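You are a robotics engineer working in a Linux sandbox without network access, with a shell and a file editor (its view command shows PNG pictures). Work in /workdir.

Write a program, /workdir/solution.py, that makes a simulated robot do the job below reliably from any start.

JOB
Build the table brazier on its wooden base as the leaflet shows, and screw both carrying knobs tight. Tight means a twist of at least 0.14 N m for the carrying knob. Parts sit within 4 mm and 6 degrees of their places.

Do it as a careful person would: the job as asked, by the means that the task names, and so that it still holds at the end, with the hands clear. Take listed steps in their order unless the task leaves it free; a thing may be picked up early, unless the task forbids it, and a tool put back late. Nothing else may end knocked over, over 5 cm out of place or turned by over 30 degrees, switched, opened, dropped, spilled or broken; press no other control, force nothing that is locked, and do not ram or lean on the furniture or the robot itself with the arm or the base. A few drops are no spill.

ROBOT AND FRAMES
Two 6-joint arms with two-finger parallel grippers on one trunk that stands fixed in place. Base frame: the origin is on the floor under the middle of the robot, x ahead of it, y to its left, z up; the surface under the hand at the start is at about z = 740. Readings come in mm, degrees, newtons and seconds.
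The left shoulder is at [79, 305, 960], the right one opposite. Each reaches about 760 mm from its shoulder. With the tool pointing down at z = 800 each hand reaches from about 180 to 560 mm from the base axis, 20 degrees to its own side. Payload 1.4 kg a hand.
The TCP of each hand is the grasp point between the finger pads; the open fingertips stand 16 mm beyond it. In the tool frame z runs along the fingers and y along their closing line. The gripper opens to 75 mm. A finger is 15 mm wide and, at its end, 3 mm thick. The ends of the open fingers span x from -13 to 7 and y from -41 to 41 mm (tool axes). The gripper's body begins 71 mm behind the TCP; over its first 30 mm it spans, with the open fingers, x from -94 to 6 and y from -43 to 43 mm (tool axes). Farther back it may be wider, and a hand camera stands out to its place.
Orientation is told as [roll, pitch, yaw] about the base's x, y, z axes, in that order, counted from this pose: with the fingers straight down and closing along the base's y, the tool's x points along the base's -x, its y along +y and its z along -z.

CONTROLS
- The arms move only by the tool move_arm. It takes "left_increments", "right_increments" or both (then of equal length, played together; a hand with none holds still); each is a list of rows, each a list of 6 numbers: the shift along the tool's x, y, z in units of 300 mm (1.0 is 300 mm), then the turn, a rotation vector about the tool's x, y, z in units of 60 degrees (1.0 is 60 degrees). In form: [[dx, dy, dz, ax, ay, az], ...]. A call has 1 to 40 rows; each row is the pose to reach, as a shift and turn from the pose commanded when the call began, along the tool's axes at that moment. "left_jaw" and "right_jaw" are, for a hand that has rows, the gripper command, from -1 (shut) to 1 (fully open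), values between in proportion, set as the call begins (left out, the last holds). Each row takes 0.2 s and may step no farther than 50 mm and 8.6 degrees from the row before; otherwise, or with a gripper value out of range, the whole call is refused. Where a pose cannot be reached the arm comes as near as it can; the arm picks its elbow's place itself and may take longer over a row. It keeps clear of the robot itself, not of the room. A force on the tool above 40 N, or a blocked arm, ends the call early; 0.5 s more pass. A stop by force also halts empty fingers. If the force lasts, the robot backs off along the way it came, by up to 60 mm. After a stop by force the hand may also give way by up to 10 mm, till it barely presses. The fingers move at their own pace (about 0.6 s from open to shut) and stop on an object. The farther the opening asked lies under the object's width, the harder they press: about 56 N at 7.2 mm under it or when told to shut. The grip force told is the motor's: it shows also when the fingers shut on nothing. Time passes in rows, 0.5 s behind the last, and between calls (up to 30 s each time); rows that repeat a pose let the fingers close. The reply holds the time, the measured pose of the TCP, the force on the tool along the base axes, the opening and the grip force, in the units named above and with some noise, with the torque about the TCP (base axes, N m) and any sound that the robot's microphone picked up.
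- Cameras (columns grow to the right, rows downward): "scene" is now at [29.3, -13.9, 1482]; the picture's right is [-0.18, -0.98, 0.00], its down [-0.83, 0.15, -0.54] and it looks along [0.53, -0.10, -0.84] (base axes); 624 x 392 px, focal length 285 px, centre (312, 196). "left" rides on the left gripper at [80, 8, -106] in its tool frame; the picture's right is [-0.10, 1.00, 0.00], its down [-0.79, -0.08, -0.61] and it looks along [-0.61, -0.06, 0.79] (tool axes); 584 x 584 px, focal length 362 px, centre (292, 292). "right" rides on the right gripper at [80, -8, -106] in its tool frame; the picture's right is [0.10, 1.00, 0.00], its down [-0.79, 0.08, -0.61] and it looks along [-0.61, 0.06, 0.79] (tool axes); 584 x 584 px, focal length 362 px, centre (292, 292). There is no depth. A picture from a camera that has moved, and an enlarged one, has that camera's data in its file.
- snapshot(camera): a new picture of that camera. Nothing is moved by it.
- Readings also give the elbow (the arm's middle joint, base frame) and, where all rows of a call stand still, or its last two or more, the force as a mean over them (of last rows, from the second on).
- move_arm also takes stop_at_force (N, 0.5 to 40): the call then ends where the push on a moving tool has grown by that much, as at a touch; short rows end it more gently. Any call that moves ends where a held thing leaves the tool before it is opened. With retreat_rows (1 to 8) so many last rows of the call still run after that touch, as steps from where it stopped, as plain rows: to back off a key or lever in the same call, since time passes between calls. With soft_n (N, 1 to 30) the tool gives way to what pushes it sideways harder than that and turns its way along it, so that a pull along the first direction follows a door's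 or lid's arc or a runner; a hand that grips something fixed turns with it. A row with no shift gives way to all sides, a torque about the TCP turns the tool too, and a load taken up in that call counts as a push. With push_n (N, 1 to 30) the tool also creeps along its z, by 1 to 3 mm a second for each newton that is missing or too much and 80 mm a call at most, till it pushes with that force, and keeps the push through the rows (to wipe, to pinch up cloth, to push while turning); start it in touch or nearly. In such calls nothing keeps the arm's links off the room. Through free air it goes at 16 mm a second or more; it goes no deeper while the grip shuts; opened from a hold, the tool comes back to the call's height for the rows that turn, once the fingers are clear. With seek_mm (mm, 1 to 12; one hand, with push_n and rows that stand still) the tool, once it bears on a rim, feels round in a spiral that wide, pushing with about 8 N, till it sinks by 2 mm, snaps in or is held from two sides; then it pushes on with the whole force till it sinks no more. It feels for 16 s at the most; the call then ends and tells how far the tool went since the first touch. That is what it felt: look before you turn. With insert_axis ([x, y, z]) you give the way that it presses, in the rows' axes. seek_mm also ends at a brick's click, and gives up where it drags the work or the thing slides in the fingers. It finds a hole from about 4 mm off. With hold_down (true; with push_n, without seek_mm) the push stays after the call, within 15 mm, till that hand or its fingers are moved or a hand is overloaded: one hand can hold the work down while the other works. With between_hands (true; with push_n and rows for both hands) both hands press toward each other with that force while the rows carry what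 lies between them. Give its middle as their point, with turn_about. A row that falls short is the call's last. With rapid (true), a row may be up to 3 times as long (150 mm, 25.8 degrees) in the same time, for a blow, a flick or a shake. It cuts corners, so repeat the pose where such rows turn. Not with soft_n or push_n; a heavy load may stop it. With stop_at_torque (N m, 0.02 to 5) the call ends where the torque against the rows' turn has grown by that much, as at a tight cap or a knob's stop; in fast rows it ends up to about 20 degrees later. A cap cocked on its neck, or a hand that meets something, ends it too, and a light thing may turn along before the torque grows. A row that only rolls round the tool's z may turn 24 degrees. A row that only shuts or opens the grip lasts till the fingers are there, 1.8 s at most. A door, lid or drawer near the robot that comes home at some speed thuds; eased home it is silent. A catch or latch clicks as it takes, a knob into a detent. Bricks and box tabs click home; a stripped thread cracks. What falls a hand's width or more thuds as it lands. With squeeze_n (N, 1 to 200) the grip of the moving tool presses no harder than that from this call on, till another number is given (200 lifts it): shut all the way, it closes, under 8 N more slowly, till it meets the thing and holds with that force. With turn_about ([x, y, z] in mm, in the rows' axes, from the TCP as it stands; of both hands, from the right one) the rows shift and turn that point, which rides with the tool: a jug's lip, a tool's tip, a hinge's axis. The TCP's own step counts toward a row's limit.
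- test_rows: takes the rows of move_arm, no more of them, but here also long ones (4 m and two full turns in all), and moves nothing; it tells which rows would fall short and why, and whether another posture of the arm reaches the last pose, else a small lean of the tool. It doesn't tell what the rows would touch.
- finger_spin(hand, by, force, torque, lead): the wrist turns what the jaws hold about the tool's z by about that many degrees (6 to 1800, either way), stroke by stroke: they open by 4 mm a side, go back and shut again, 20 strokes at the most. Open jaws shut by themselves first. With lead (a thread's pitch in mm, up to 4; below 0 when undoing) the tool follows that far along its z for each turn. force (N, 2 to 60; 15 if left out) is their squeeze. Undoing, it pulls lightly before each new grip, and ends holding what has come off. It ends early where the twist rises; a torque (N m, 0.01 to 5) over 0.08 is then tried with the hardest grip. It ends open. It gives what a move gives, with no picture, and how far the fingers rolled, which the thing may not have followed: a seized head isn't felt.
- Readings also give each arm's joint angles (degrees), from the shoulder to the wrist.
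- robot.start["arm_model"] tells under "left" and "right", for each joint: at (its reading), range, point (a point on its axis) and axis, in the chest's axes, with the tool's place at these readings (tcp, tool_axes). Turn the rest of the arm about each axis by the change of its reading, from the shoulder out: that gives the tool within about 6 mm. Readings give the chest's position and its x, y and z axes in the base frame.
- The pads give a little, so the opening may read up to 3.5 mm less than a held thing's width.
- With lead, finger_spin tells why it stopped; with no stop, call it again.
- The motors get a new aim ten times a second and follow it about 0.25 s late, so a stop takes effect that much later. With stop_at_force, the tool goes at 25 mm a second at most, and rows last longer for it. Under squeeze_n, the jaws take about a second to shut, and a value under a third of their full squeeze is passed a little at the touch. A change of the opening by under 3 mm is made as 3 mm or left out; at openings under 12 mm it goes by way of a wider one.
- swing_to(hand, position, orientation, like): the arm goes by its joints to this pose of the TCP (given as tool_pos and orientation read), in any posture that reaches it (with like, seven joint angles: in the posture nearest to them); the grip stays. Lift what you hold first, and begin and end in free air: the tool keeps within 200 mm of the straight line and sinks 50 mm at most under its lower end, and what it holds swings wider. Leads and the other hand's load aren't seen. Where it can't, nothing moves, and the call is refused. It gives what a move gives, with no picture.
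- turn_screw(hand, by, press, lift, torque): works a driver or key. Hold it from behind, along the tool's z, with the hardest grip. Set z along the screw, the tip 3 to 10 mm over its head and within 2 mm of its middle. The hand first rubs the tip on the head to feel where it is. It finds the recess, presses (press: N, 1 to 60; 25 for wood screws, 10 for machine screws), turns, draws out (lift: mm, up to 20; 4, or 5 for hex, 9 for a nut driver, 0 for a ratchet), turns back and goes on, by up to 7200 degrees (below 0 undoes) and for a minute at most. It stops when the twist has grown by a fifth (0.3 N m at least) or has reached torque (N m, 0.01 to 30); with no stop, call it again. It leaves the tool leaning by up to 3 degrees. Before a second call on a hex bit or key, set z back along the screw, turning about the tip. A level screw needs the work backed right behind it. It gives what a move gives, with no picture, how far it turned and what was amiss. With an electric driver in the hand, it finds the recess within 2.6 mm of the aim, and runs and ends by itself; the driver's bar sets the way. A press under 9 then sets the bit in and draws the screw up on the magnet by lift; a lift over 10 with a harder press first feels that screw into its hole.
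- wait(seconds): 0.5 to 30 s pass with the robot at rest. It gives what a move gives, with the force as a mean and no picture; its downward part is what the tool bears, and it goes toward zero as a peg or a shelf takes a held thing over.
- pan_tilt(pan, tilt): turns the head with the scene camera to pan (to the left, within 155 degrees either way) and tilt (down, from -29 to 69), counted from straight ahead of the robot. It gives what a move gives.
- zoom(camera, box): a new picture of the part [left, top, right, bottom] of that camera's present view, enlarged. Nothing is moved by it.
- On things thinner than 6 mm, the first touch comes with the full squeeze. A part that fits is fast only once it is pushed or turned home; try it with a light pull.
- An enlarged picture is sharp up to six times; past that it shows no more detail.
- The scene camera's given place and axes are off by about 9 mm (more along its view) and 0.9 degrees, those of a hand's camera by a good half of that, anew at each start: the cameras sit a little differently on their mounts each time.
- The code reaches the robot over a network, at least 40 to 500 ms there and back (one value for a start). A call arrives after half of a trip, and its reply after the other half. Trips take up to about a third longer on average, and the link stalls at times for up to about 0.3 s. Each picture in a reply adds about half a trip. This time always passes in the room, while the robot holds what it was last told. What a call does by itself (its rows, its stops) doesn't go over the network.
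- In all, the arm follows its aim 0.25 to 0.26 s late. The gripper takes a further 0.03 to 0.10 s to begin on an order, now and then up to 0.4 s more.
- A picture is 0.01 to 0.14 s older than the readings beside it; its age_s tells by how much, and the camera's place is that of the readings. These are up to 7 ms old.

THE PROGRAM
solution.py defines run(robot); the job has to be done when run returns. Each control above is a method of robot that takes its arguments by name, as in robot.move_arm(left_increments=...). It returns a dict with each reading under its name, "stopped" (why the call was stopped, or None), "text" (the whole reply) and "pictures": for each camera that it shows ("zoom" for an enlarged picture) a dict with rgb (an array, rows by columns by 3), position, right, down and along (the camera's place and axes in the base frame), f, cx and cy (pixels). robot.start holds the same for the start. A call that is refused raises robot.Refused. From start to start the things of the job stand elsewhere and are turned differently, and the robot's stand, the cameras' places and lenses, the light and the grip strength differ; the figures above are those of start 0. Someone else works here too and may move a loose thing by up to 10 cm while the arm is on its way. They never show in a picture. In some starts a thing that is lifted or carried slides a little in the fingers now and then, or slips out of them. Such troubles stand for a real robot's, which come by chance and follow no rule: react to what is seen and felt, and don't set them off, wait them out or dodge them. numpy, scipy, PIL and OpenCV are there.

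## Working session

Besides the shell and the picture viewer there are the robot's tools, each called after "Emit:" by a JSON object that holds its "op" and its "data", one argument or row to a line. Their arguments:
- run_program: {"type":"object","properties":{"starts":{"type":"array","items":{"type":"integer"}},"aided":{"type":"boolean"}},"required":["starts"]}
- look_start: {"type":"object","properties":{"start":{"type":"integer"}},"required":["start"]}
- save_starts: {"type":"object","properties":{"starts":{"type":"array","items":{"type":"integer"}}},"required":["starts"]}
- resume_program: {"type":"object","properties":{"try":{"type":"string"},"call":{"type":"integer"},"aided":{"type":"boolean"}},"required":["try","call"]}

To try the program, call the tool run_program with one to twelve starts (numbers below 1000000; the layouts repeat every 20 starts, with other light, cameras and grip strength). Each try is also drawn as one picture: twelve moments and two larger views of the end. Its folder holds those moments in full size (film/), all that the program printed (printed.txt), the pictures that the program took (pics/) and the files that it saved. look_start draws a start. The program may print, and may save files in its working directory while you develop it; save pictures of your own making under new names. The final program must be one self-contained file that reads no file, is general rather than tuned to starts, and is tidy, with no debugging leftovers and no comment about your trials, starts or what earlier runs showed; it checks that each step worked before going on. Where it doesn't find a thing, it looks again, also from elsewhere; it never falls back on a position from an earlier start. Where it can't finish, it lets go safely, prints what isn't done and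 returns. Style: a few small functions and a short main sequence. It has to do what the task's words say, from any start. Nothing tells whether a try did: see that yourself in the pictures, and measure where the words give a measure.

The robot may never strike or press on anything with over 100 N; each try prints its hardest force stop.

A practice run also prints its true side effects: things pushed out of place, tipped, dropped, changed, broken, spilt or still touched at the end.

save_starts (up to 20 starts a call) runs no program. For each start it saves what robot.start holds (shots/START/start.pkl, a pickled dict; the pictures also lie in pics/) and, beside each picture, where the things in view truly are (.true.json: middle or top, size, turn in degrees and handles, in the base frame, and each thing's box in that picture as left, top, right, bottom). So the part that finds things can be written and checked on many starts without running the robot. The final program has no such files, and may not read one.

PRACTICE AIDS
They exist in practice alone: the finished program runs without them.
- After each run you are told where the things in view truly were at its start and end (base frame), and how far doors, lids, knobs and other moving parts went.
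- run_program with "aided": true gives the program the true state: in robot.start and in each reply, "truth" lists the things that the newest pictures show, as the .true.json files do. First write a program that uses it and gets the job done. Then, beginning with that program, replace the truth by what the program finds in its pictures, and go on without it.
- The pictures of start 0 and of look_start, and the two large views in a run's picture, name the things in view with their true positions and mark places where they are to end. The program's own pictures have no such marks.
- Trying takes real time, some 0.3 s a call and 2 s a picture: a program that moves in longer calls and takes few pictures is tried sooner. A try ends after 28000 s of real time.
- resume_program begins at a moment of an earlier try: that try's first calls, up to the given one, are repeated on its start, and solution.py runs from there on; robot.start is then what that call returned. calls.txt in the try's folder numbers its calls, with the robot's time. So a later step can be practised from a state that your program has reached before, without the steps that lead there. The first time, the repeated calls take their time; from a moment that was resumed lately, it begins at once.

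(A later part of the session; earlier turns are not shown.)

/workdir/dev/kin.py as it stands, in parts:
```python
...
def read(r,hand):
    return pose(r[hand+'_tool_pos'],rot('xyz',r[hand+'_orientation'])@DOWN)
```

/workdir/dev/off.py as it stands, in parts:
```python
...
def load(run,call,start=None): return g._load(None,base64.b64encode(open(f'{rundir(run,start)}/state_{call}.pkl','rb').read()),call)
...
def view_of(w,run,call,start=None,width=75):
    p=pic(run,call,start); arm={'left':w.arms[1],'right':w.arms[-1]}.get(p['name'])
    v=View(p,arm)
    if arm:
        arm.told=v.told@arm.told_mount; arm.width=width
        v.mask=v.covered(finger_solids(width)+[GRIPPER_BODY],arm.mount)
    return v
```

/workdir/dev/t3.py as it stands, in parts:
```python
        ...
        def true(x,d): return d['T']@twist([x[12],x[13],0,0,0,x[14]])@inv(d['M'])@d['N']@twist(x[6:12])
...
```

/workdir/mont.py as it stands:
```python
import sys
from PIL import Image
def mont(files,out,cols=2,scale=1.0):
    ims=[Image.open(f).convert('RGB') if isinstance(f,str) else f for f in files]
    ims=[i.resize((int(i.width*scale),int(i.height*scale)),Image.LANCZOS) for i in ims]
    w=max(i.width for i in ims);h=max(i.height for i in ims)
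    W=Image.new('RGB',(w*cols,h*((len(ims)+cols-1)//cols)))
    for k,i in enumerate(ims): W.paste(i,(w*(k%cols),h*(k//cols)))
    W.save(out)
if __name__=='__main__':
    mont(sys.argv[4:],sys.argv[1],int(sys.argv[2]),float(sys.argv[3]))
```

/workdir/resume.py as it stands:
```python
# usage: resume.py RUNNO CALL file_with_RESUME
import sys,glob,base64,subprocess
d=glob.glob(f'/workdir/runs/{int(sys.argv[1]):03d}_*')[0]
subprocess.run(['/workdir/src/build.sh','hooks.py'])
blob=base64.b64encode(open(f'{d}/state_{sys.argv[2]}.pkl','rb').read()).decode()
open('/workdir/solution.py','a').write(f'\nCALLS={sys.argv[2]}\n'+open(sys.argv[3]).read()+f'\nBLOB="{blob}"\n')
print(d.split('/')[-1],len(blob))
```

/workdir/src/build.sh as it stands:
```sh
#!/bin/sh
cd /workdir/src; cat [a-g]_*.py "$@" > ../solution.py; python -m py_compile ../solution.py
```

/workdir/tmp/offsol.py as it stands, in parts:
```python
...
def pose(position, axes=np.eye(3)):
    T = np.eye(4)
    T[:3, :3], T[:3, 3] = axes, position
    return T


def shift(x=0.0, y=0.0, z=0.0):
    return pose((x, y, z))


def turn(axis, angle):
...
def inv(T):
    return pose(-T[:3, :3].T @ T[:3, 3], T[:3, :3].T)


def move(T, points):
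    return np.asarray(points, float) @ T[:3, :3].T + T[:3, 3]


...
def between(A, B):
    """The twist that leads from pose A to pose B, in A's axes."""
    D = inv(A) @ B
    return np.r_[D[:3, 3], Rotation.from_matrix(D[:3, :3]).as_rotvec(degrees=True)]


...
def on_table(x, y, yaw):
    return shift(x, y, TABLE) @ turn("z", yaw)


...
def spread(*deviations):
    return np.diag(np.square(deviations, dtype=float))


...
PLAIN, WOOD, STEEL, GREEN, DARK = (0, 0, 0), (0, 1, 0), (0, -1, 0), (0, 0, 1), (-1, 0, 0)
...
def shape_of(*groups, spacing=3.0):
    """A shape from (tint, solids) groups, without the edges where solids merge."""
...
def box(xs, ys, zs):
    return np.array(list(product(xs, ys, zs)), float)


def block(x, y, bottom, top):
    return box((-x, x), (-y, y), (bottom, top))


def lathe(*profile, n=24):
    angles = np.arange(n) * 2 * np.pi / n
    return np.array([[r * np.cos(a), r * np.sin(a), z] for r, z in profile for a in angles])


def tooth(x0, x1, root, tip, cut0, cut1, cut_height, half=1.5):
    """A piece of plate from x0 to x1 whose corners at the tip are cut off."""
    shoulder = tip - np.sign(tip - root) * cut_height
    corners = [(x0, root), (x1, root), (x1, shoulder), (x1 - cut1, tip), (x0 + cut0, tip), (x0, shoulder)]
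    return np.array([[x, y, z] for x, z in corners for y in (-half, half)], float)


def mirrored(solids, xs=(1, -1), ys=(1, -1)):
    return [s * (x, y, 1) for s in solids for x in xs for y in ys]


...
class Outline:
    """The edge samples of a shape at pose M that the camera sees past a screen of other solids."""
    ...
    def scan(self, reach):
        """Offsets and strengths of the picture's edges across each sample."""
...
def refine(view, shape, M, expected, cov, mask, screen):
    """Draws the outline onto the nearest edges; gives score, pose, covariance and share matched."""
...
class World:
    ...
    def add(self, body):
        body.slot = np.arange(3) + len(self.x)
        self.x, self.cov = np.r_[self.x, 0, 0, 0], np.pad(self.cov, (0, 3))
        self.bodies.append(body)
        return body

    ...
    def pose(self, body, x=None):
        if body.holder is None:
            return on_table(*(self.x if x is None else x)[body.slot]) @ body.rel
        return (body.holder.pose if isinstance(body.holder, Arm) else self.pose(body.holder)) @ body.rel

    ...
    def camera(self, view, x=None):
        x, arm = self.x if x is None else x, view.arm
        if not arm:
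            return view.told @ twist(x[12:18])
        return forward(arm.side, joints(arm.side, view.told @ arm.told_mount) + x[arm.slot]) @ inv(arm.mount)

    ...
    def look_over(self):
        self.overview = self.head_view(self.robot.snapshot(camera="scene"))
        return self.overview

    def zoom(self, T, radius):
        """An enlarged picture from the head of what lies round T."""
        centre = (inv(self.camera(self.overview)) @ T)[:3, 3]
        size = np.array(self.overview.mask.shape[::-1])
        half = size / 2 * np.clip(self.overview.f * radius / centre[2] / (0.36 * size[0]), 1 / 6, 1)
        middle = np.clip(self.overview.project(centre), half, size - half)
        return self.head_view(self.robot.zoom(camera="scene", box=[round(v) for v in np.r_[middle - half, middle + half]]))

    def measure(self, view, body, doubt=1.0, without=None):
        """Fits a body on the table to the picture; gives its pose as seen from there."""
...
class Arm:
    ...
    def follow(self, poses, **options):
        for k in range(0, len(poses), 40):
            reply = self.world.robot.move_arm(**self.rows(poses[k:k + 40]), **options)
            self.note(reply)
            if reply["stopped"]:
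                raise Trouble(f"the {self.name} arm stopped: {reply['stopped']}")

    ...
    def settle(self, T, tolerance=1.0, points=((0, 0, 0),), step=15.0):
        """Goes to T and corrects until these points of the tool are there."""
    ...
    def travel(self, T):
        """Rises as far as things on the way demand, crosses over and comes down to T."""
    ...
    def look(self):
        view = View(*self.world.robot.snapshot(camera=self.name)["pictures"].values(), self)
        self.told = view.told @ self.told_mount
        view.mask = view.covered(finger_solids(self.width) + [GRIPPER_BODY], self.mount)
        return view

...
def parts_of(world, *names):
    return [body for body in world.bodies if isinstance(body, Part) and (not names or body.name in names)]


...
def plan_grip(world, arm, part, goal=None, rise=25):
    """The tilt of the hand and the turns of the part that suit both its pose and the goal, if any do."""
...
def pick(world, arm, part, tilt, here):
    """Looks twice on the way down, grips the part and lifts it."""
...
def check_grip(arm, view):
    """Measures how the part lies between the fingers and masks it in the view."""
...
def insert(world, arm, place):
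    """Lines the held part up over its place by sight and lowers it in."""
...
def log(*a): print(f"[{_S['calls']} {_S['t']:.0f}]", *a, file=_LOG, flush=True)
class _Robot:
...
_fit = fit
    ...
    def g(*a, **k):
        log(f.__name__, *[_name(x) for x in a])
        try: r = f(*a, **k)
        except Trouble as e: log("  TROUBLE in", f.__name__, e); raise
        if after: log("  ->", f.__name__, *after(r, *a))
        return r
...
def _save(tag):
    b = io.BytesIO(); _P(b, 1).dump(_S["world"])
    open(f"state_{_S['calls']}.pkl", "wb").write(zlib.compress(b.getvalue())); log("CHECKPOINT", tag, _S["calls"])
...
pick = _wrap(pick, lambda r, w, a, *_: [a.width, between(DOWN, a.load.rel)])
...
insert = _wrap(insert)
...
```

View /workdir/tmp/m.png

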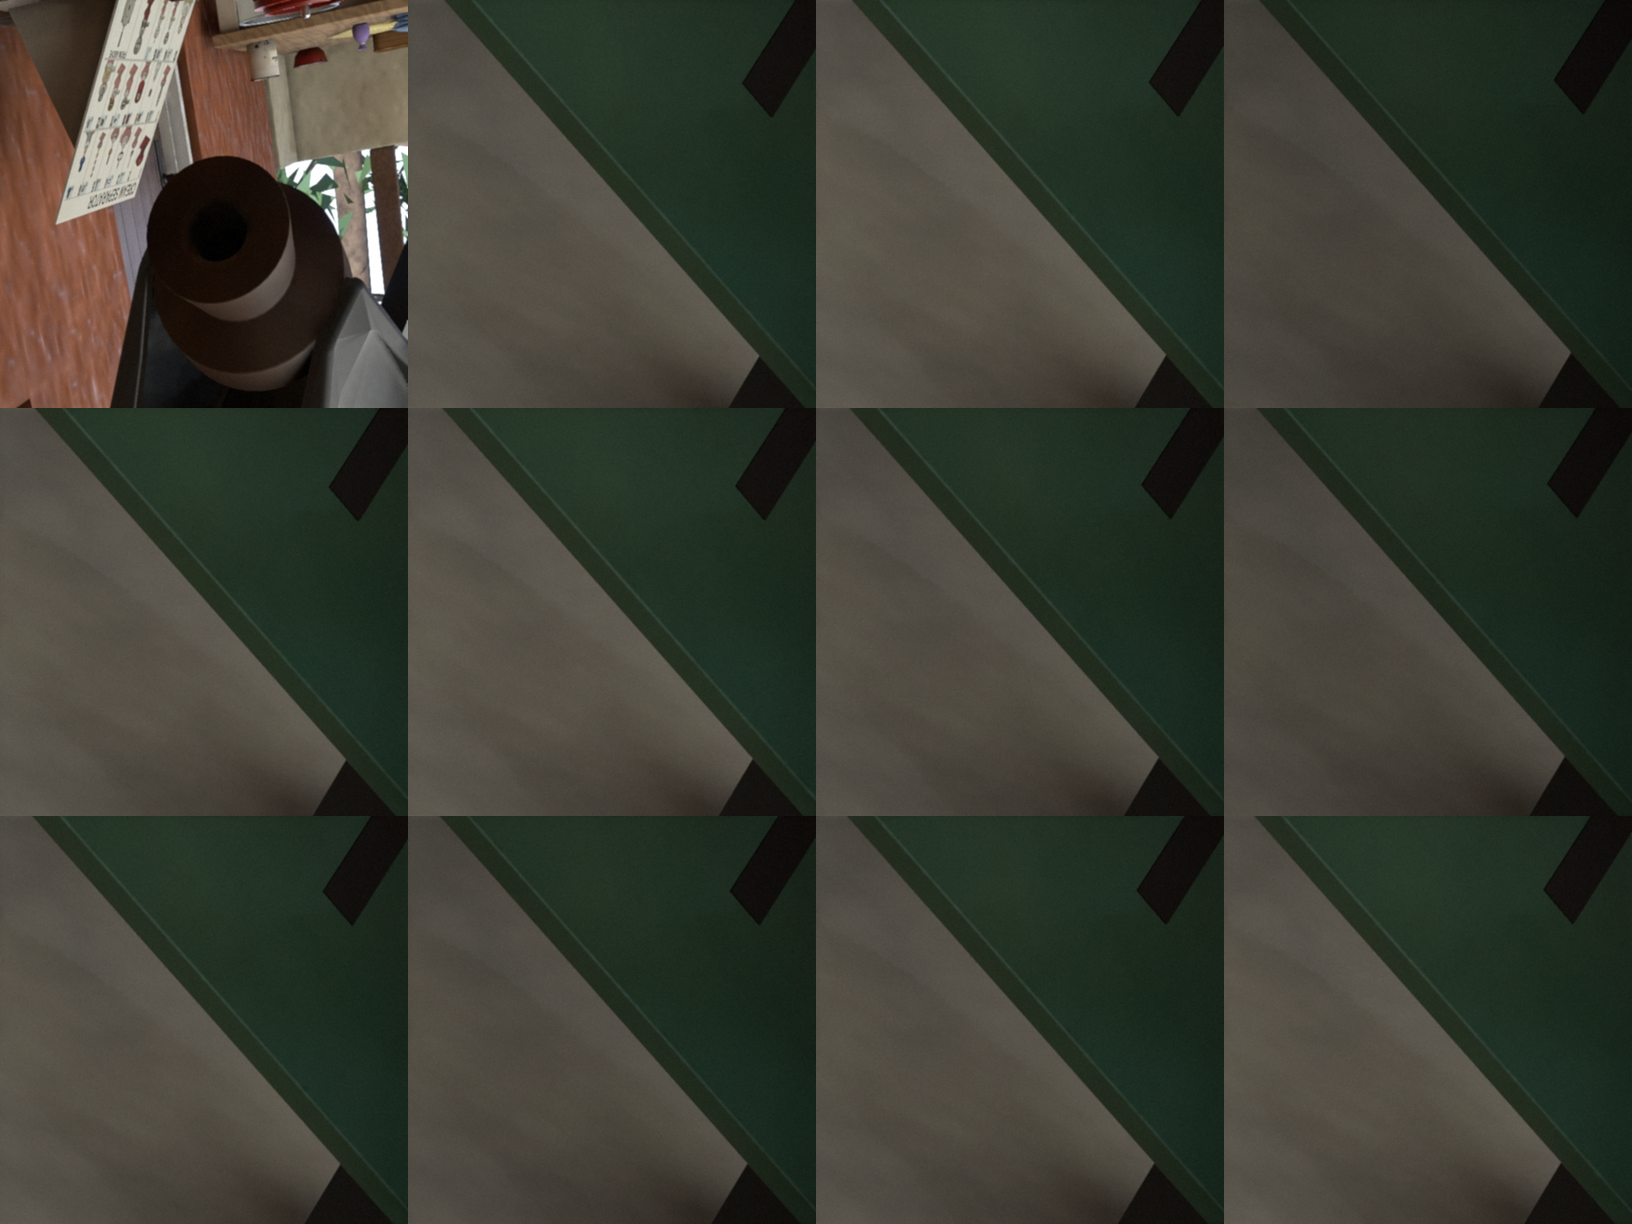

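```bash
cd /workdir/runs/014*; cut -c1-200 log.txt | grep -E "down|viewp|CHECK| H " ; grep -m3 TEXT log.txt | cut -c1-200; python /workdir/mont.py /workdir/tmp/m.png 3 1.0 $(ls pics/*right.png | tail -2) film/$(ls film | sed -n 7p)
```

```text
[513 975] H 16.45145699124138
[514 981] viewpoint 31.58117117543361 [ 34.5   1.5 122.7 -19.4 -45.1   6.6]
[536 1026] viewpoint 12.43394384775928 [76.2 67.8 36.2 48.4 60.4 25.9]
[540 1036] CHECKPOINT hover 540
[543 1040] down 0 0 knob [-0.1  0.9  9.2] lag [ 0.4 -0.8 -5.1  0.2 -0.   0.2] F [-2.2, -0.2, 2.0] T [0.01, 0.02, 0.01] w 30.4
[555 1052] down 2 0 knob [ 2.7  0.  10.5] lag [-3.3  7.2  0.9  0.1  0.5  0.4] F [-0.9, 0.5, 4.5] T [0.11, 0.02, 0.02] w 30.4
[561 1059] down -2 0 knob [-1.5 -0.2 10.2] lag [ 0.3 -2.8 -4.5  0.4  0.3 -0. ] F [0.4, 0.2, 2.3] T [-0.01, 0.1, -0.07] w 30.4
[568 1066] down 0 2 knob [-0.7  2.4  8.4] lag [ 0.8 -1.2 -5.5  0.2  0.1 -0.1] F [-0.3, 0.4, 0.5] T [-0.02, 0.04, 0.02] w 30.4
[580 1078] down 0 -2 knob [-0.5  1.5  8.5] lag [-19.6   3.   -6.7  -1.7  -0.9   0.3] F [-0.8, 0.4, 0.3] T [-0.02, 0.01, -0.02] w 30.4
[592 1090] down 4 0 knob [ 4.9  3.1 10.7] lag [-22.9   6.  -14.4  -0.8  -1.3  -0.2] F [-0.5, -1.0, 3.3] T [0.07, -0.01, 0.04] w 30.4
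[597 1095] down -4 0 knob [-2.4 -0.2 10.3] lag [ 0.1 -3.2 -5.7  0.7 -0.1 -0. ] F [2.1, -0.6, 0.3] T [0.0, -0.03, -0.03] w 30.4
[602 1100] down 0 4 knob [ 2.2  3.6 10.4] lag [ 0.9 -3.4 -7.8  0.6 -0.2  0. ] F [-3.3, 0.0, 5.3] T [0.13, 0.16, 0.06] w 30.4
[614 1112] down 0 -4 knob [ 1.2 -2.1 12.2] lag [-1.9 -1.4 -6.2  0.1 -0.   0.1] F [-0.1, 0.8, 0.3] T [0.02, 0.04, -0.03] w 30.4
[626 1123] down 7 0 knob [ 1.3 -1.1 10.7] lag [0. 0. 0. 0. 0. 0.] F [-3.2, 0.9, 2.8] T [0.07, -0.05, 0.01] w 30.4
[538 1036] TEXT right hand out of reach, approached as far as the arm can: row 3 (row 3: the arm would meet the other arm; short by 11.0 mm and 1.0 degrees)
[557 1054] TEXT left hand out of reach, approached as far as the arm can: row 3 (row 3: the arm would meet the other arm; short by 4.0 mm and 0.0 degrees)
[594 1091] TEXT left hand out of reach, approached as far as the arm can: row 3 (row 3: the arm would meet the other arm; short by 5.0 mm and 0.0 degrees)
```

View /workdir/tmp/m.png

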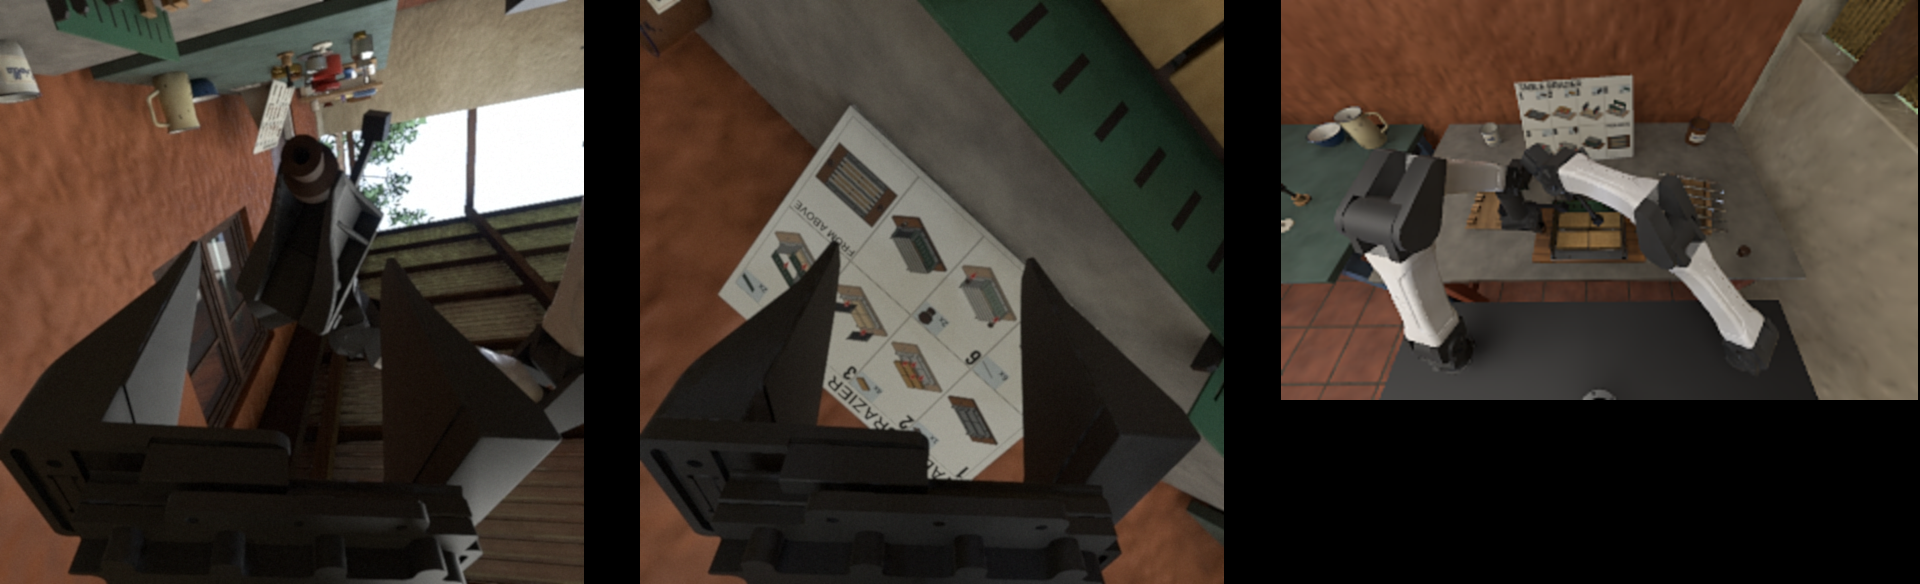

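```bash
cd /workdir; python - <<'EOF'
import json,glob
d=json.load(open(glob.glob('shots/13/pics/*scene.true.json')[0] if glob.glob('shots/13/pics/*scene.true.json') else glob.glob('shots/13/*scene*true.json')[0]))
d=d if isinstance(d,list) else d.get('things',d)
seen=set()
for t in d:
    n=t.get('name') or t.get('what')
    if n not in seen: print(t); seen.add(n)
EOF
cd runs/014*; python - <<'EOF'
from PIL import Image
import glob,numpy as np
a=Image.open(sorted(glob.glob('pics/*zoom.png'))[0]).convert('RGB'); b=Image.open(glob.glob('../013*/pics/602_zoom.png')[0]).convert('RGB').crop((0,140,110,250)).resize((584,584),Image.BICUBIC)
c=Image.open('../012_start33/pics/587_zoom.png').convert('RGB').crop((230,90,400,260)).resize((584,584),Image.BICUBIC)
im=np.hstack([np.array(x) for x in (a,b,c)]); Image.fromarray(np.uint8(255*(im/255)**.55)).save('/workdir/tmp/m.png')
EOF
```

```text
{'name': 'brazier base', 'centre': [540.0, 36.0, 763.0], 'size': [350.0, 192.0, 46.0], 'yaw': -97.0, 'tilt': 0, 'foot_top_z': [740.0, 786.0], 'box': [259, 138, 373, 205]}
{'name': 'firebrick', 'centre': [348.0, 450.0, 751.0], 'size': [97.0, 54.0, 22.0], 'yaw': 139.0, 'tilt': 0, 'foot_top_z': [740.0, 762.0], 'box': [156, 193, 196, 227]}
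{'name': 'notched end plate', 'centre': [506.0, 364.0, 792.0], 'size': [172.0, 3.0, 84.0], 'yaw': -82.0, 'tilt': 0, 'foot_top_z': [750.0, 834.0], 'box': [182, 153, 245, 171]}
{'name': 'side plate', 'centre': [597.0, 377.0, 781.0], 'size': [240.0, 3.0, 62.0], 'yaw': -82.0, 'tilt': 0, 'foot_top_z': [750.0, 812.0], 'box': [179, 134, 257, 149]}
{'name': 'grill bar', 'centre': [418.0, -300.0, 767.0], 'size': [240.0, 10.0, 10.0], 'yaw': -103.0, 'tilt': 9, 'foot_top_z': [761.0, 773.0], 'box': [388, 197, 471, 224]}
{'name': 'carrying knob', 'centre': [334.0, 275.0, 758.0], 'size': [32.0, 32.0, 37.0], 'yaw': 90.0, 'tilt': 0, 'foot_top_z': [740.0, 777.0], 'box': [224, 212, 237, 224]}
```

View /workdir/tmp/m.png

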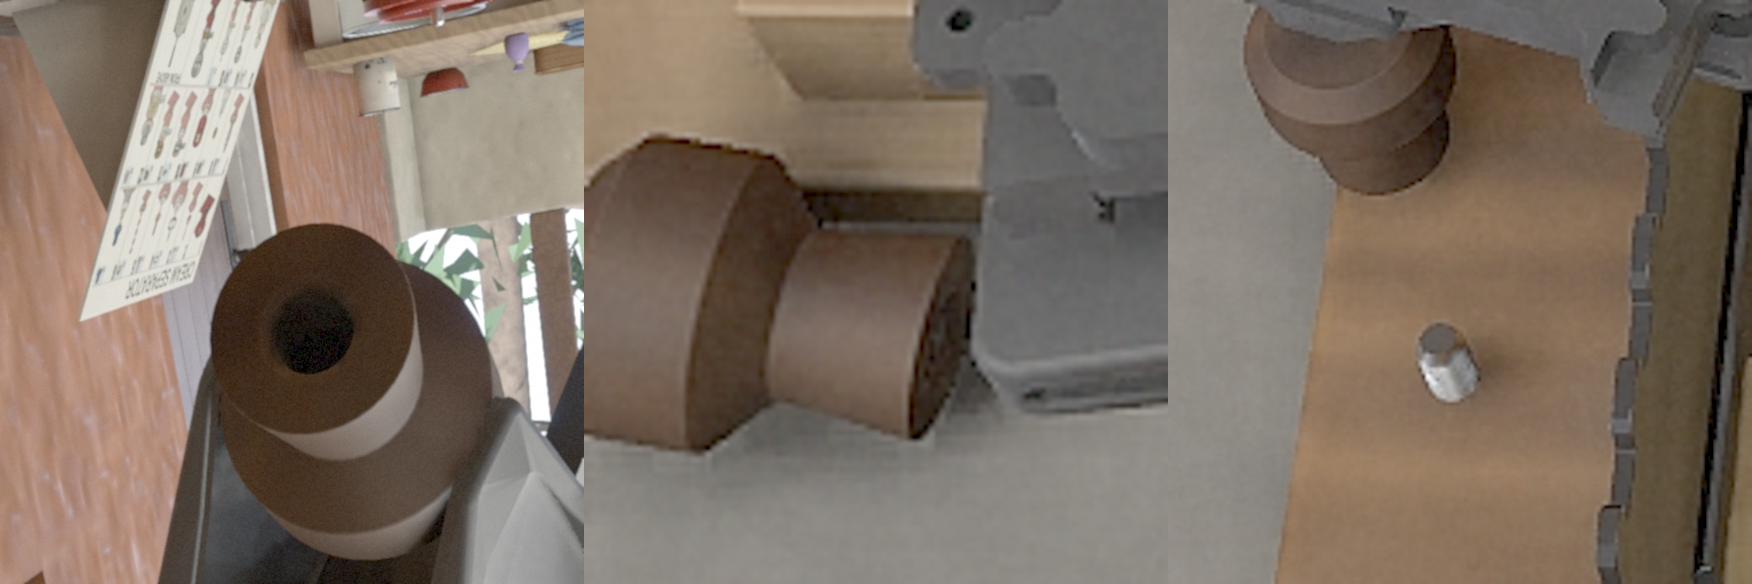

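```bash
cd /workdir; cat > tmp/t2.py <<'EOF'
import sys; sys.path.insert(0,'/workdir/dev')
from off import *
w=load(11,117); g.SAVE=False
P=dict(top=21,r=5,L=175,W=96,pu=118,pv=92,pz=24,hv=45,h0=100,h1=104,h2=108,h3=112,ht=46,rl=96,rt=30,r0=3,r1=7,r2=63,r3=67,l0=87,l1=91,lt=38,lw=6,st=33,su=150)
def mk(P):
    p=type('p',(),P)
    ways = np.array([w for w in product((0, 1, 2.4), repeat=3) if w.count(1) and sum(w) < 3.5])
    corner = (p.L-p.r, p.W-p.r, p.top/2-p.r) + p.r * ways / norm(ways, axis=1)[:, None]
    board = np.vstack(mirrored([corner, corner * (1, 1, -1)])) + (0, 0, p.top/2)
    holders = [tooth(p.h2, p.h3, p.pz, p.ht, 2.3, 0, 4, p.hv), tooth(p.h0, p.h1, p.pz, p.ht, 0, 2.3, 4, p.hv)]
    ridges = [tooth(p.r0, p.r1, p.pz, p.rt, 0, 2, 4, p.rl)[:, [1, 0, 2]], tooth(p.r2, p.r3, p.pz, p.rt, 2, 0, 4, p.rl)[:, [1, 0, 2]], box((-1, 1), (8, 62), (p.pz, 28))]
    lug = tooth(p.l0, p.l1, p.pz, p.lt, 2.5, 0, 5, p.lw)[:, [1, 0, 2]] + (106, 0, 0)
    stud = lathe((4, p.top), (4, p.st-2),(3,p.st), n=12) + (p.su, 0, 0)
    fittings = mirrored(holders, ys=[1]) + mirrored(ridges, xs=[1]) + mirrored([lug])
    return shape_of((WOOD, [board]), (STEEL, [block(p.pu, p.pv, p.top, p.pz)]+mirrored([stud],ys=[1])), (PLAIN, fittings))
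B0=on_table(533,36,-97); B1=w.pose(w.base); V=[]
sh=mk(P)
for call,B in ((31,B0),(33,B0),(35,B0),(37,B0),(40,B0),(42,B0),(44,B0),(46,B0),(94,B0),(101,B0),(114,B1),(117,B1)):
    v=view_of(w,11,call); V.append([v,g._fit(v,sh,inv(w.camera(v))@B,spread(8,8,4,1,1,1),v.mask)[0]])
def score(P,keep=False):
    sh=mk(P); s=0
    for e in V:
        v,M=e; r=refine(v,sh,M,M,spread(2,2,2,.5,.5,.5),v.mask,None)
        line=Outline(v,sh,r[1],v.mask,None); o,st=line.scan(3); t=(st*np.exp(-.5*(o/.6)**2)).sum(1)
        s+=(line.weight*(t-.25)).sum()
        if keep: e[1]=r[1]
    return s
for rnd in range(2):
  for k in P if rnd==0 else ('top','r','L','W','pz','ht','rt'):
    ds=(-2,-1,-.5,0,.5,1,2); ss=[score({**P,k:P[k]+d}) for d in ds]
    print(k,P[k],np.round(np.array(ss)-ss[3]),flush=True); P[k]+=ds[int(np.argmax(ss))]; score(P,True)
print(P,score(P))
EOF
timeout 560 python tmp/t2.py
```

```text
top 21 [-1099.  -539.  -226.     0.    84.   -21.  -376.]
r 5 [-874. -767.  -70.    0.   -1. -587. -321.]
L 175 [-851. -603. -230.    0.  -26. -271. -859.]
W 96 [-1621.  -440.  -189.     0.  -553. -1229. -2244.]
pu 118 [-744. -426.  -44.    0. -239. -431. -551.]
pv 92 [-951. -792. -256.    0. -224. -713. -932.]
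pz 24 [-233.  -68.  -48.    0.   15.  -27. -269.]
hv 45 [-73. -17.  -9.   0.  -2. -12. -64.]
h0 100 [-195. -186. -115.    0.   -5.  -56.   69.]
h1 104 [-147. -133. -154.    0.   37.  -16. -136.]
h2 108 [-179. -212.  -92.    0.  -78. -138.    3.]
h3 112 [ -66.  -79.  -56.    0.   -9.  -69. -178.]
ht 46 [-133.  -25.  -21.    0.   17.   -1. -151.]
rl 96 [-64. -44. -22.   0.   0.  -5. -22.]
rt 30 [  11.  303.  170.    0. -208. -463. -850.]
r0 3 [-619. -354. -114.    0.  -73. -179. -457.]
r1 7 [  32.   18.  -46.    0.   -2.  -77. -300.]
r2 63 [-268. -193. -121.    0.  110.   92.  -75.]
r3 67 [-358. -155. -107.    0.   49.  -58. -303.]
l0 87 [-59. -33. -13.   0. -10. -13. -41.]
l1 91 [-39. -13.   1.   0. -12. -33. -90.]
lt 38 [-70. -38. -16.   0.   2. -12. -43.]
lw 6 [-147.  -92.  -42.    0.  -24.  -69. -106.]
st 33 [ -9.  -5.   1.   0.   1.  -5. -14.]
su 150 [-69. -49. -33.   0.  29.  -2. -70.]
top 21.5 [-1290.  -424.   -87.     0.  -183.  -546. -1142.]
r 5 [-1153.  -825.  -110.     0.   -15.  -707.  -681.]
L 175 [-1346.  -650.  -188.     0.  -144.  -519. -1255.]
W 96 [-2309. -1375.  -426.     0.  -599. -1672. -2471.]
pz 24.5 [-168.  -88.  -13.    0. -194. -182. -354.]
ht 46.5 [ -63.  -42.  -11.    0.  -27. -103. -310.]
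rt 29 [ -839.  -543.  -293.     0.  -180.  -574. -1141.]
{'top': 21.5, 'r': 5, 'L': 175, 'W': 96, 'pu': 118, 'pv': 92, 'pz': 24.5, 'hv': 45, 'h0': 102, 'h1': 104.5, 'h2': 110, 'h3': 112, 'ht': 46.5, 'rl': 96.5, 'rt': 29, 'r0': 3, 'r1': 5, 'r2': 63.5, 'r3': 67.5, 'l0': 87, 'l1': 90.5, 'lt': 38.5, 'lw': 6, 'st': 33.5, 'su': 150.5} 5378.118334412124
```

```bash
cd /workdir; cat > tmp/r1.py <<'EOF'
def RESUME(w):
    robot = w.robot
    for p in parts_of(w)[:7]: p.rel = min((p.place @ S for S in p.turns), key=lambda T: norm(between(T, p.rel)))
    arm, other = w.arms[1], w.arms[-1]; knob = parts_of(w, "carrying knob")[0]
    plan = plan_grip(w, arm, knob); pick(w, arm, knob, *plan[:2])
    def tool(seat, h, yaw, dx=0, dy=0):
        K = pose(seat[:3, 3]) @ shift(dx, dy, h) @ turn("z", yaw)
        return K @ inv(knob.rel)
    seat = w.pose(w.base) @ knob.place
    arm.travel(tool(seat, 35, 90))
    for h in (24, 20):
        view = check_grip(arm, arm.look()); seat = w.measure(view, w.base) @ knob.place
        arm.settle(tool(seat, h, 90), 0.7, move(knob.rel, [(0, 0, 0)]))
    def at(): return move(inv(pose(seat[:3, 3])), (arm.pose @ knob.rel)[None, :3, 3])[0]
    def show(tag):
        r = _S["reply"]
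        log(tag, "knob", at(), "lag", between(arm.command, arm.told), "F", r["left_wrist_force"], "T", r["left_wrist_torque"], "w", r["left_width"])
    w.look_over()
    for dx, dy in ((-0.5, 1.7), (-0.5, 3), (-2, 2), (1, 2), (-0.5, 0.5)):
        arm.settle(tool(seat, 13.5, 90, dx, dy), 0.5, move(knob.rel, [(0, 0, 0)]))
        for h in (6, 2, -2): arm.line(tool(seat, h, 90, dx, dy), 3); show(f"down {dx} {dy} {h}")
        if at()[2] < 9: break
        arm.line(tool(seat, 16, 90, dx, dy), 5)
    else: return
    w.zoom(seat, 40)
    for y in (100, 80, 60, 50): arm.line(tool(seat, -2, y, dx, dy)); show(f"yaw {y}")
    last = 50
    for k in range(110):
        z = at()[2]; h = 2
        if not k: arm.line(tool(seat, z, last, dx, dy)); show("eased")
        arm.follow([tool(seat, h + 3, y, dx, dy) for y in (last, last, last, 78, 98)], left_jaw=39 / 37.5 - 1); last = 58
        if k % 9 == 0:
            show("open"); w.zoom(seat, 40); arm.look()
        arm.follow([tool(seat, h + 3, 98, dx, dy)] * 3 + [tool(seat, h - 2, y, dx, dy) for y in (98, 78, 58, 58)], left_jaw=-1); show(f"turn {k}")
        if abs(between(arm.command, arm.told)[5]) > 2.5 or arm.width < 27:
            log(_S["reply"]["text"]); w.zoom(seat, 40); break
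EOF
python resume.py 11 502 tmp/r1.py
```

```text
011_start33 181984
```

Emit:
{"op": "resume_program", "data": {
  "try": "011_start33",
  "call": 502
}}

```text
start 33: the program ran to its end; ended at 1012 s after 42 calls; force stops 0; side effects: grill knob0 is still touched; picture: runs/015_start33/film.png
truly, at the start (base frame, mm): brazier base middle [540.0, 36.0, 763.0], turned -97.0 degrees; firebrick middle [348.0, 450.0, 751.0], turned 139.0 degrees; firebrick middle [336.0, 105.0, 751.0], turned -103.0 degrees; firebrick middle [310.0, -198.0, 751.0], turned -6.0 degrees; firebrick middle [300.0, -346.0, 751.0], turned -97.0 degrees; notched end plate middle [506.0, 364.0, 792.0], turned -82.0 degrees; side plate middle [597.0, 377.0, 781.0], turned -82.0 degrees; notched end plate middle [551.0, 370.0, 792.0], turned -82.0 degrees; side plate middle [642.0, 383.0, 781.0], turned -82.0 degrees; grill bar middle [418.0, -300.0, 767.0], turned -103.0 degrees; grill bar middle [457.0, -309.0, 767.0], turned -103.0 degrees; grill bar middle [496.0, -318.0, 767.0], turned -103.0 degrees; grill bar middle [535.0, -327.0, 767.0], turned -103.0 degrees; grill bar middle [574.0, -336.0, 767.0], turned -103.0 degrees; grill bar middle [613.0, -345.0, 767.0], turned -103.0 degrees; carrying knob middle [334.0, 275.0, 758.0], turned 90.0 degrees
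truly, at the end (base frame, mm): brazier base middle [394.0, 28.0, 763.0], turned -90.0 degrees; firebrick middle [429.0, 78.0, 775.0], turned 90.0 degrees; firebrick middle [359.0, 79.0, 775.0], turned -90.0 degrees; firebrick middle [430.0, -23.0, 775.0], turned 90.0 degrees; firebrick middle [359.0, -22.0, 775.0], turned 90.0 degrees; notched end plate middle [393.0, -78.0, 806.0], turned -1.0 degrees; side plate middle [468.0, 27.0, 805.0], turned -90.0 degrees; notched end plate middle [394.0, 134.0, 806.0], turned -1.0 degrees; side plate middle [579.0, 373.0, 781.0], turned -91.0 degrees; grill bar middle [418.0, -300.0, 767.0], turned -103.0 degrees; grill bar middle [457.0, -309.0, 767.0], turned -103.0 degrees; grill bar middle [496.0, -318.0, 767.0], turned -103.0 degrees; grill bar middle [535.0, -327.0, 767.0], turned -103.0 degrees; grill bar middle [574.0, -336.0, 767.0], turned -103.0 degrees; grill bar middle [613.0, -345.0, 767.0], turned -103.0 degrees; carrying knob middle [395.0, 178.0, 786.0], turned 138.0 degrees
Traceback (most recent call last):
  File "solution.py", line 1159, in call
    r = f(**kw); _S["calls"] += 1; _S["t"] = r.get("time_s", _S["t"]); _S["reply"] = r
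Refused: row 4 steps farther than a row can; nothing moved
```

```bash
cd /workdir/runs/015*; cut -c1-170 log.txt | sed -n '11,$p' | head -90
```

```text
[523 989]    fit 5 n=2 share 0.56 w 94 d [-0.  -0.   0.1 -0.  -0.   0. ] sd [0.5 0.2 0.8 0.3 0.6 0.3] 0.3s
[523 989]    fit 6 n=55 share 0.47 w 689 d [ 0.9 -1.4  1.5 -0.2 -0.6 -0.4] sd [0.1 0.1 0.2 0.1 0.1 0.1] 0.8s
[527 994]    settle 4 err [ 0.1  0.4 -0.5  0.2 -0.  -0. ] bias [-1.8  0.3  1.7  0.2  0.3 -0.1] q [ -14.   23.  101.   53.   -1. -106.]
[534 1000]    settle 6 err [-0.   0.1  0.9 -0.1  0.2 -0. ] bias [-0.5  0.8  0.7 -0.   0.   0. ] q [ -14.   24.  101.   52.   -1. -106.]
[535 1002] down -0.5 1.7 6 knob [-0.3  1.7  8.7] lag [ 0.4 -1.2 -3.4 -0.   0.2 -0.1] F [-3.5, 1.0, 0.4] T [0.06, -0.04, -0.01] w 30.4
[536 1003] down -0.5 1.7 2 knob [-0.7  1.6  4.5] lag [ 0.4 -0.8 -3.2 -0.1  0.3 -0.1] F [0.9, -0.2, 1.3] T [0.12, 0.37, -0.01] w 30.4
[537 1004] down -0.5 1.7 -2 knob [-0.7  1.3  4.1] lag [ 0.7 -1.  -6.8 -0.1  0.3 -0.1] F [0.0, 1.1, 4.6] T [0.1, 0.19, -0.03] w 30.4
[539 1006] yaw 100 knob [-0.5  1.   4.1] lag [ 1.3 -0.8 -6.7  0.2  0.   3.4] F [2.8, 1.4, 4.0] T [0.11, 0.32, -0.53] w 30.4
[540 1008] yaw 80 knob [-0.3  1.8  3.6] lag [ 0.3 -1.2 -6.4  0.2  0.1 -0.2] F [-5.5, 1.4, 3.2] T [0.07, -0.15, 0.07] w 30.4
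[541 1009] yaw 60 knob [-0.5  1.3  3.7] lag [ 0.4 -1.1 -6.5  0.2  0.4 -0.4] F [-2.2, -0.6, 2.8] T [0.18, -0.03, 0.02] w 30.4
[542 1010] yaw 50 knob [-0.8  0.7  3.7] lag [ 0.9 -1.2 -6.4  0.3  0.6 -0.6] F [-3.2, 1.2, 3.2] T [0.1, -0.02, 0.08] w 30.4
[543 1011] eased knob [-1.   0.6  4.2] lag [ 1.2 -0.9 -1.2  0.3  0.6 -0.6] F [-0.3, -0.4, -0.1] T [-0.08, 0.08, 0.04] w 30.4
[543 1011] Traceback (most recent call last):
  File "solution.py", line 1226, in run
    try: RESUME(_load(robot, BLOB, CALLS)) if "RESUME" in globals() else _run(robot)
         ~~~~~~^^^^^^^^^^^^^^^^^^^^^^^^^^^
  File "solution.py", line 1261, in RESUME
    arm.follow([tool(seat, h + 3, y, dx, dy) for y in (last, last, last, 78, 98)], left_jaw=39 / 37.5 - 1); last = 58
    ~~~~~~~~~~^^^^^^^^^^^^^^^^^^^^^^^^^^^^^^^^^^^^^^^^^^^^^^^^^^^^^^^^^^^^^^^^^^^^^^^^^^^^^^^^^^^^^^^^^^^^
  File "solution.py", line 624, in follow
    reply = self.world.robot.move_arm(**self.rows(poses[k:k + 40]), **options)
  File "solution.py", line 1159, in call
    r = f(**kw); _S["calls"] += 1; _S["t"] = r.get("time_s", _S["t"]); _S["reply"] = r
           ~~~~~~~~~~~~^^
Refused: row 4 steps farther than a row can; nothing moved

[543 1011] cpu 3.47156748
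```

```bash
cd /workdir; python - <<'EOF'
s=open('tmp/r1.py').read()
s=s[:s.index("    for y in (100, 80, 60, 50)")]+'''    for y in (70, 52): arm.line(tool(seat, -2, y, dx, dy)); show(f"yaw {y}")
    for k in range(110):
        z = at()[2]; h = 2
        if not k: arm.line(tool(seat, z, 52, dx, dy)); show("eased")
        arm.follow([tool(seat, h + 1, y, dx, dy) for y in (52, 52, 74, 96)], left_jaw=39 / 37.5 - 1)
        if k % 8 == 0:
            show("open"); w.zoom(seat, 40); arm.look()
        try: arm.follow([tool(seat, h + 1, 96, dx, dy)] * 2 + [tool(seat, h - 2, y, dx, dy) for y in (96, 74, 52)], left_jaw=-1, stop_at_torque=0.2)
        except Trouble: show("stop"); log(_S["reply"]["text"]); w.zoom(seat, 40); _save("tight"); break
        show(f"turn {k}")
        if abs(between(arm.command, arm.told)[5]) > 2.5 or arm.width < 27:
            log(_S["reply"]["text"]); w.zoom(seat, 40); _save("tight"); break
'''
open('tmp/r1.py','w').write(s)
EOF
python resume.py 11 502 tmp/r1.py
```

```text
011_start33 181984
```

Emit:
{"op": "resume_program", "data": {
  "try": "011_start33",
  "call": 502
}}

```text
start 33: the program ran to its end; ended at 1192 s after 158 calls; force stops 0; side effects: grill knob0 is still touched; picture: runs/016_start33/film.png
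truly, at the start (base frame, mm): brazier base middle [540.0, 36.0, 763.0], turned -97.0 degrees; firebrick middle [348.0, 450.0, 751.0], turned 139.0 degrees; firebrick middle [336.0, 105.0, 751.0], turned -103.0 degrees; firebrick middle [310.0, -198.0, 751.0], turned -6.0 degrees; firebrick middle [300.0, -346.0, 751.0], turned -97.0 degrees; notched end plate middle [506.0, 364.0, 792.0], turned -82.0 degrees; side plate middle [597.0, 377.0, 781.0], turned -82.0 degrees; notched end plate middle [551.0, 370.0, 792.0], turned -82.0 degrees; side plate middle [642.0, 383.0, 781.0], turned -82.0 degrees; grill bar middle [418.0, -300.0, 767.0], turned -103.0 degrees; grill bar middle [457.0, -309.0, 767.0], turned -103.0 degrees; grill bar middle [496.0, -318.0, 767.0], turned -103.0 degrees; grill bar middle [535.0, -327.0, 767.0], turned -103.0 degrees; grill bar middle [574.0, -336.0, 767.0], turned -103.0 degrees; grill bar middle [613.0, -345.0, 767.0], turned -103.0 degrees; carrying knob middle [334.0, 275.0, 758.0], turned 90.0 degrees
truly, at the end (base frame, mm): brazier base middle [394.0, 28.0, 763.0], turned -90.0 degrees; firebrick middle [429.0, 78.0, 775.0], turned 90.0 degrees; firebrick middle [359.0, 79.0, 775.0], turned -90.0 degrees; firebrick middle [430.0, -23.0, 775.0], turned 90.0 degrees; firebrick middle [359.0, -22.0, 775.0], turned 90.0 degrees; notched end plate middle [393.0, -78.0, 806.0], turned -1.0 degrees; side plate middle [468.0, 27.0, 805.0], turned -90.0 degrees; notched end plate middle [394.0, 134.0, 806.0], turned -1.0 degrees; side plate middle [579.0, 373.0, 781.0], turned -91.0 degrees; grill bar middle [418.0, -300.0, 767.0], turned -103.0 degrees; grill bar middle [457.0, -309.0, 767.0], turned -103.0 degrees; grill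 bar middle [496.0, -318.0, 767.0], turned -103.0 degrees; grill bar middle [535.0, -327.0, 767.0], turned -103.0 degrees; grill bar middle [574.0, -336.0, 767.0], turned -103.0 degrees; grill bar middle [613.0, -345.0, 767.0], turned -103.0 degrees; carrying knob middle [395.0, 178.0, 779.0], turned -168.0 degrees
```

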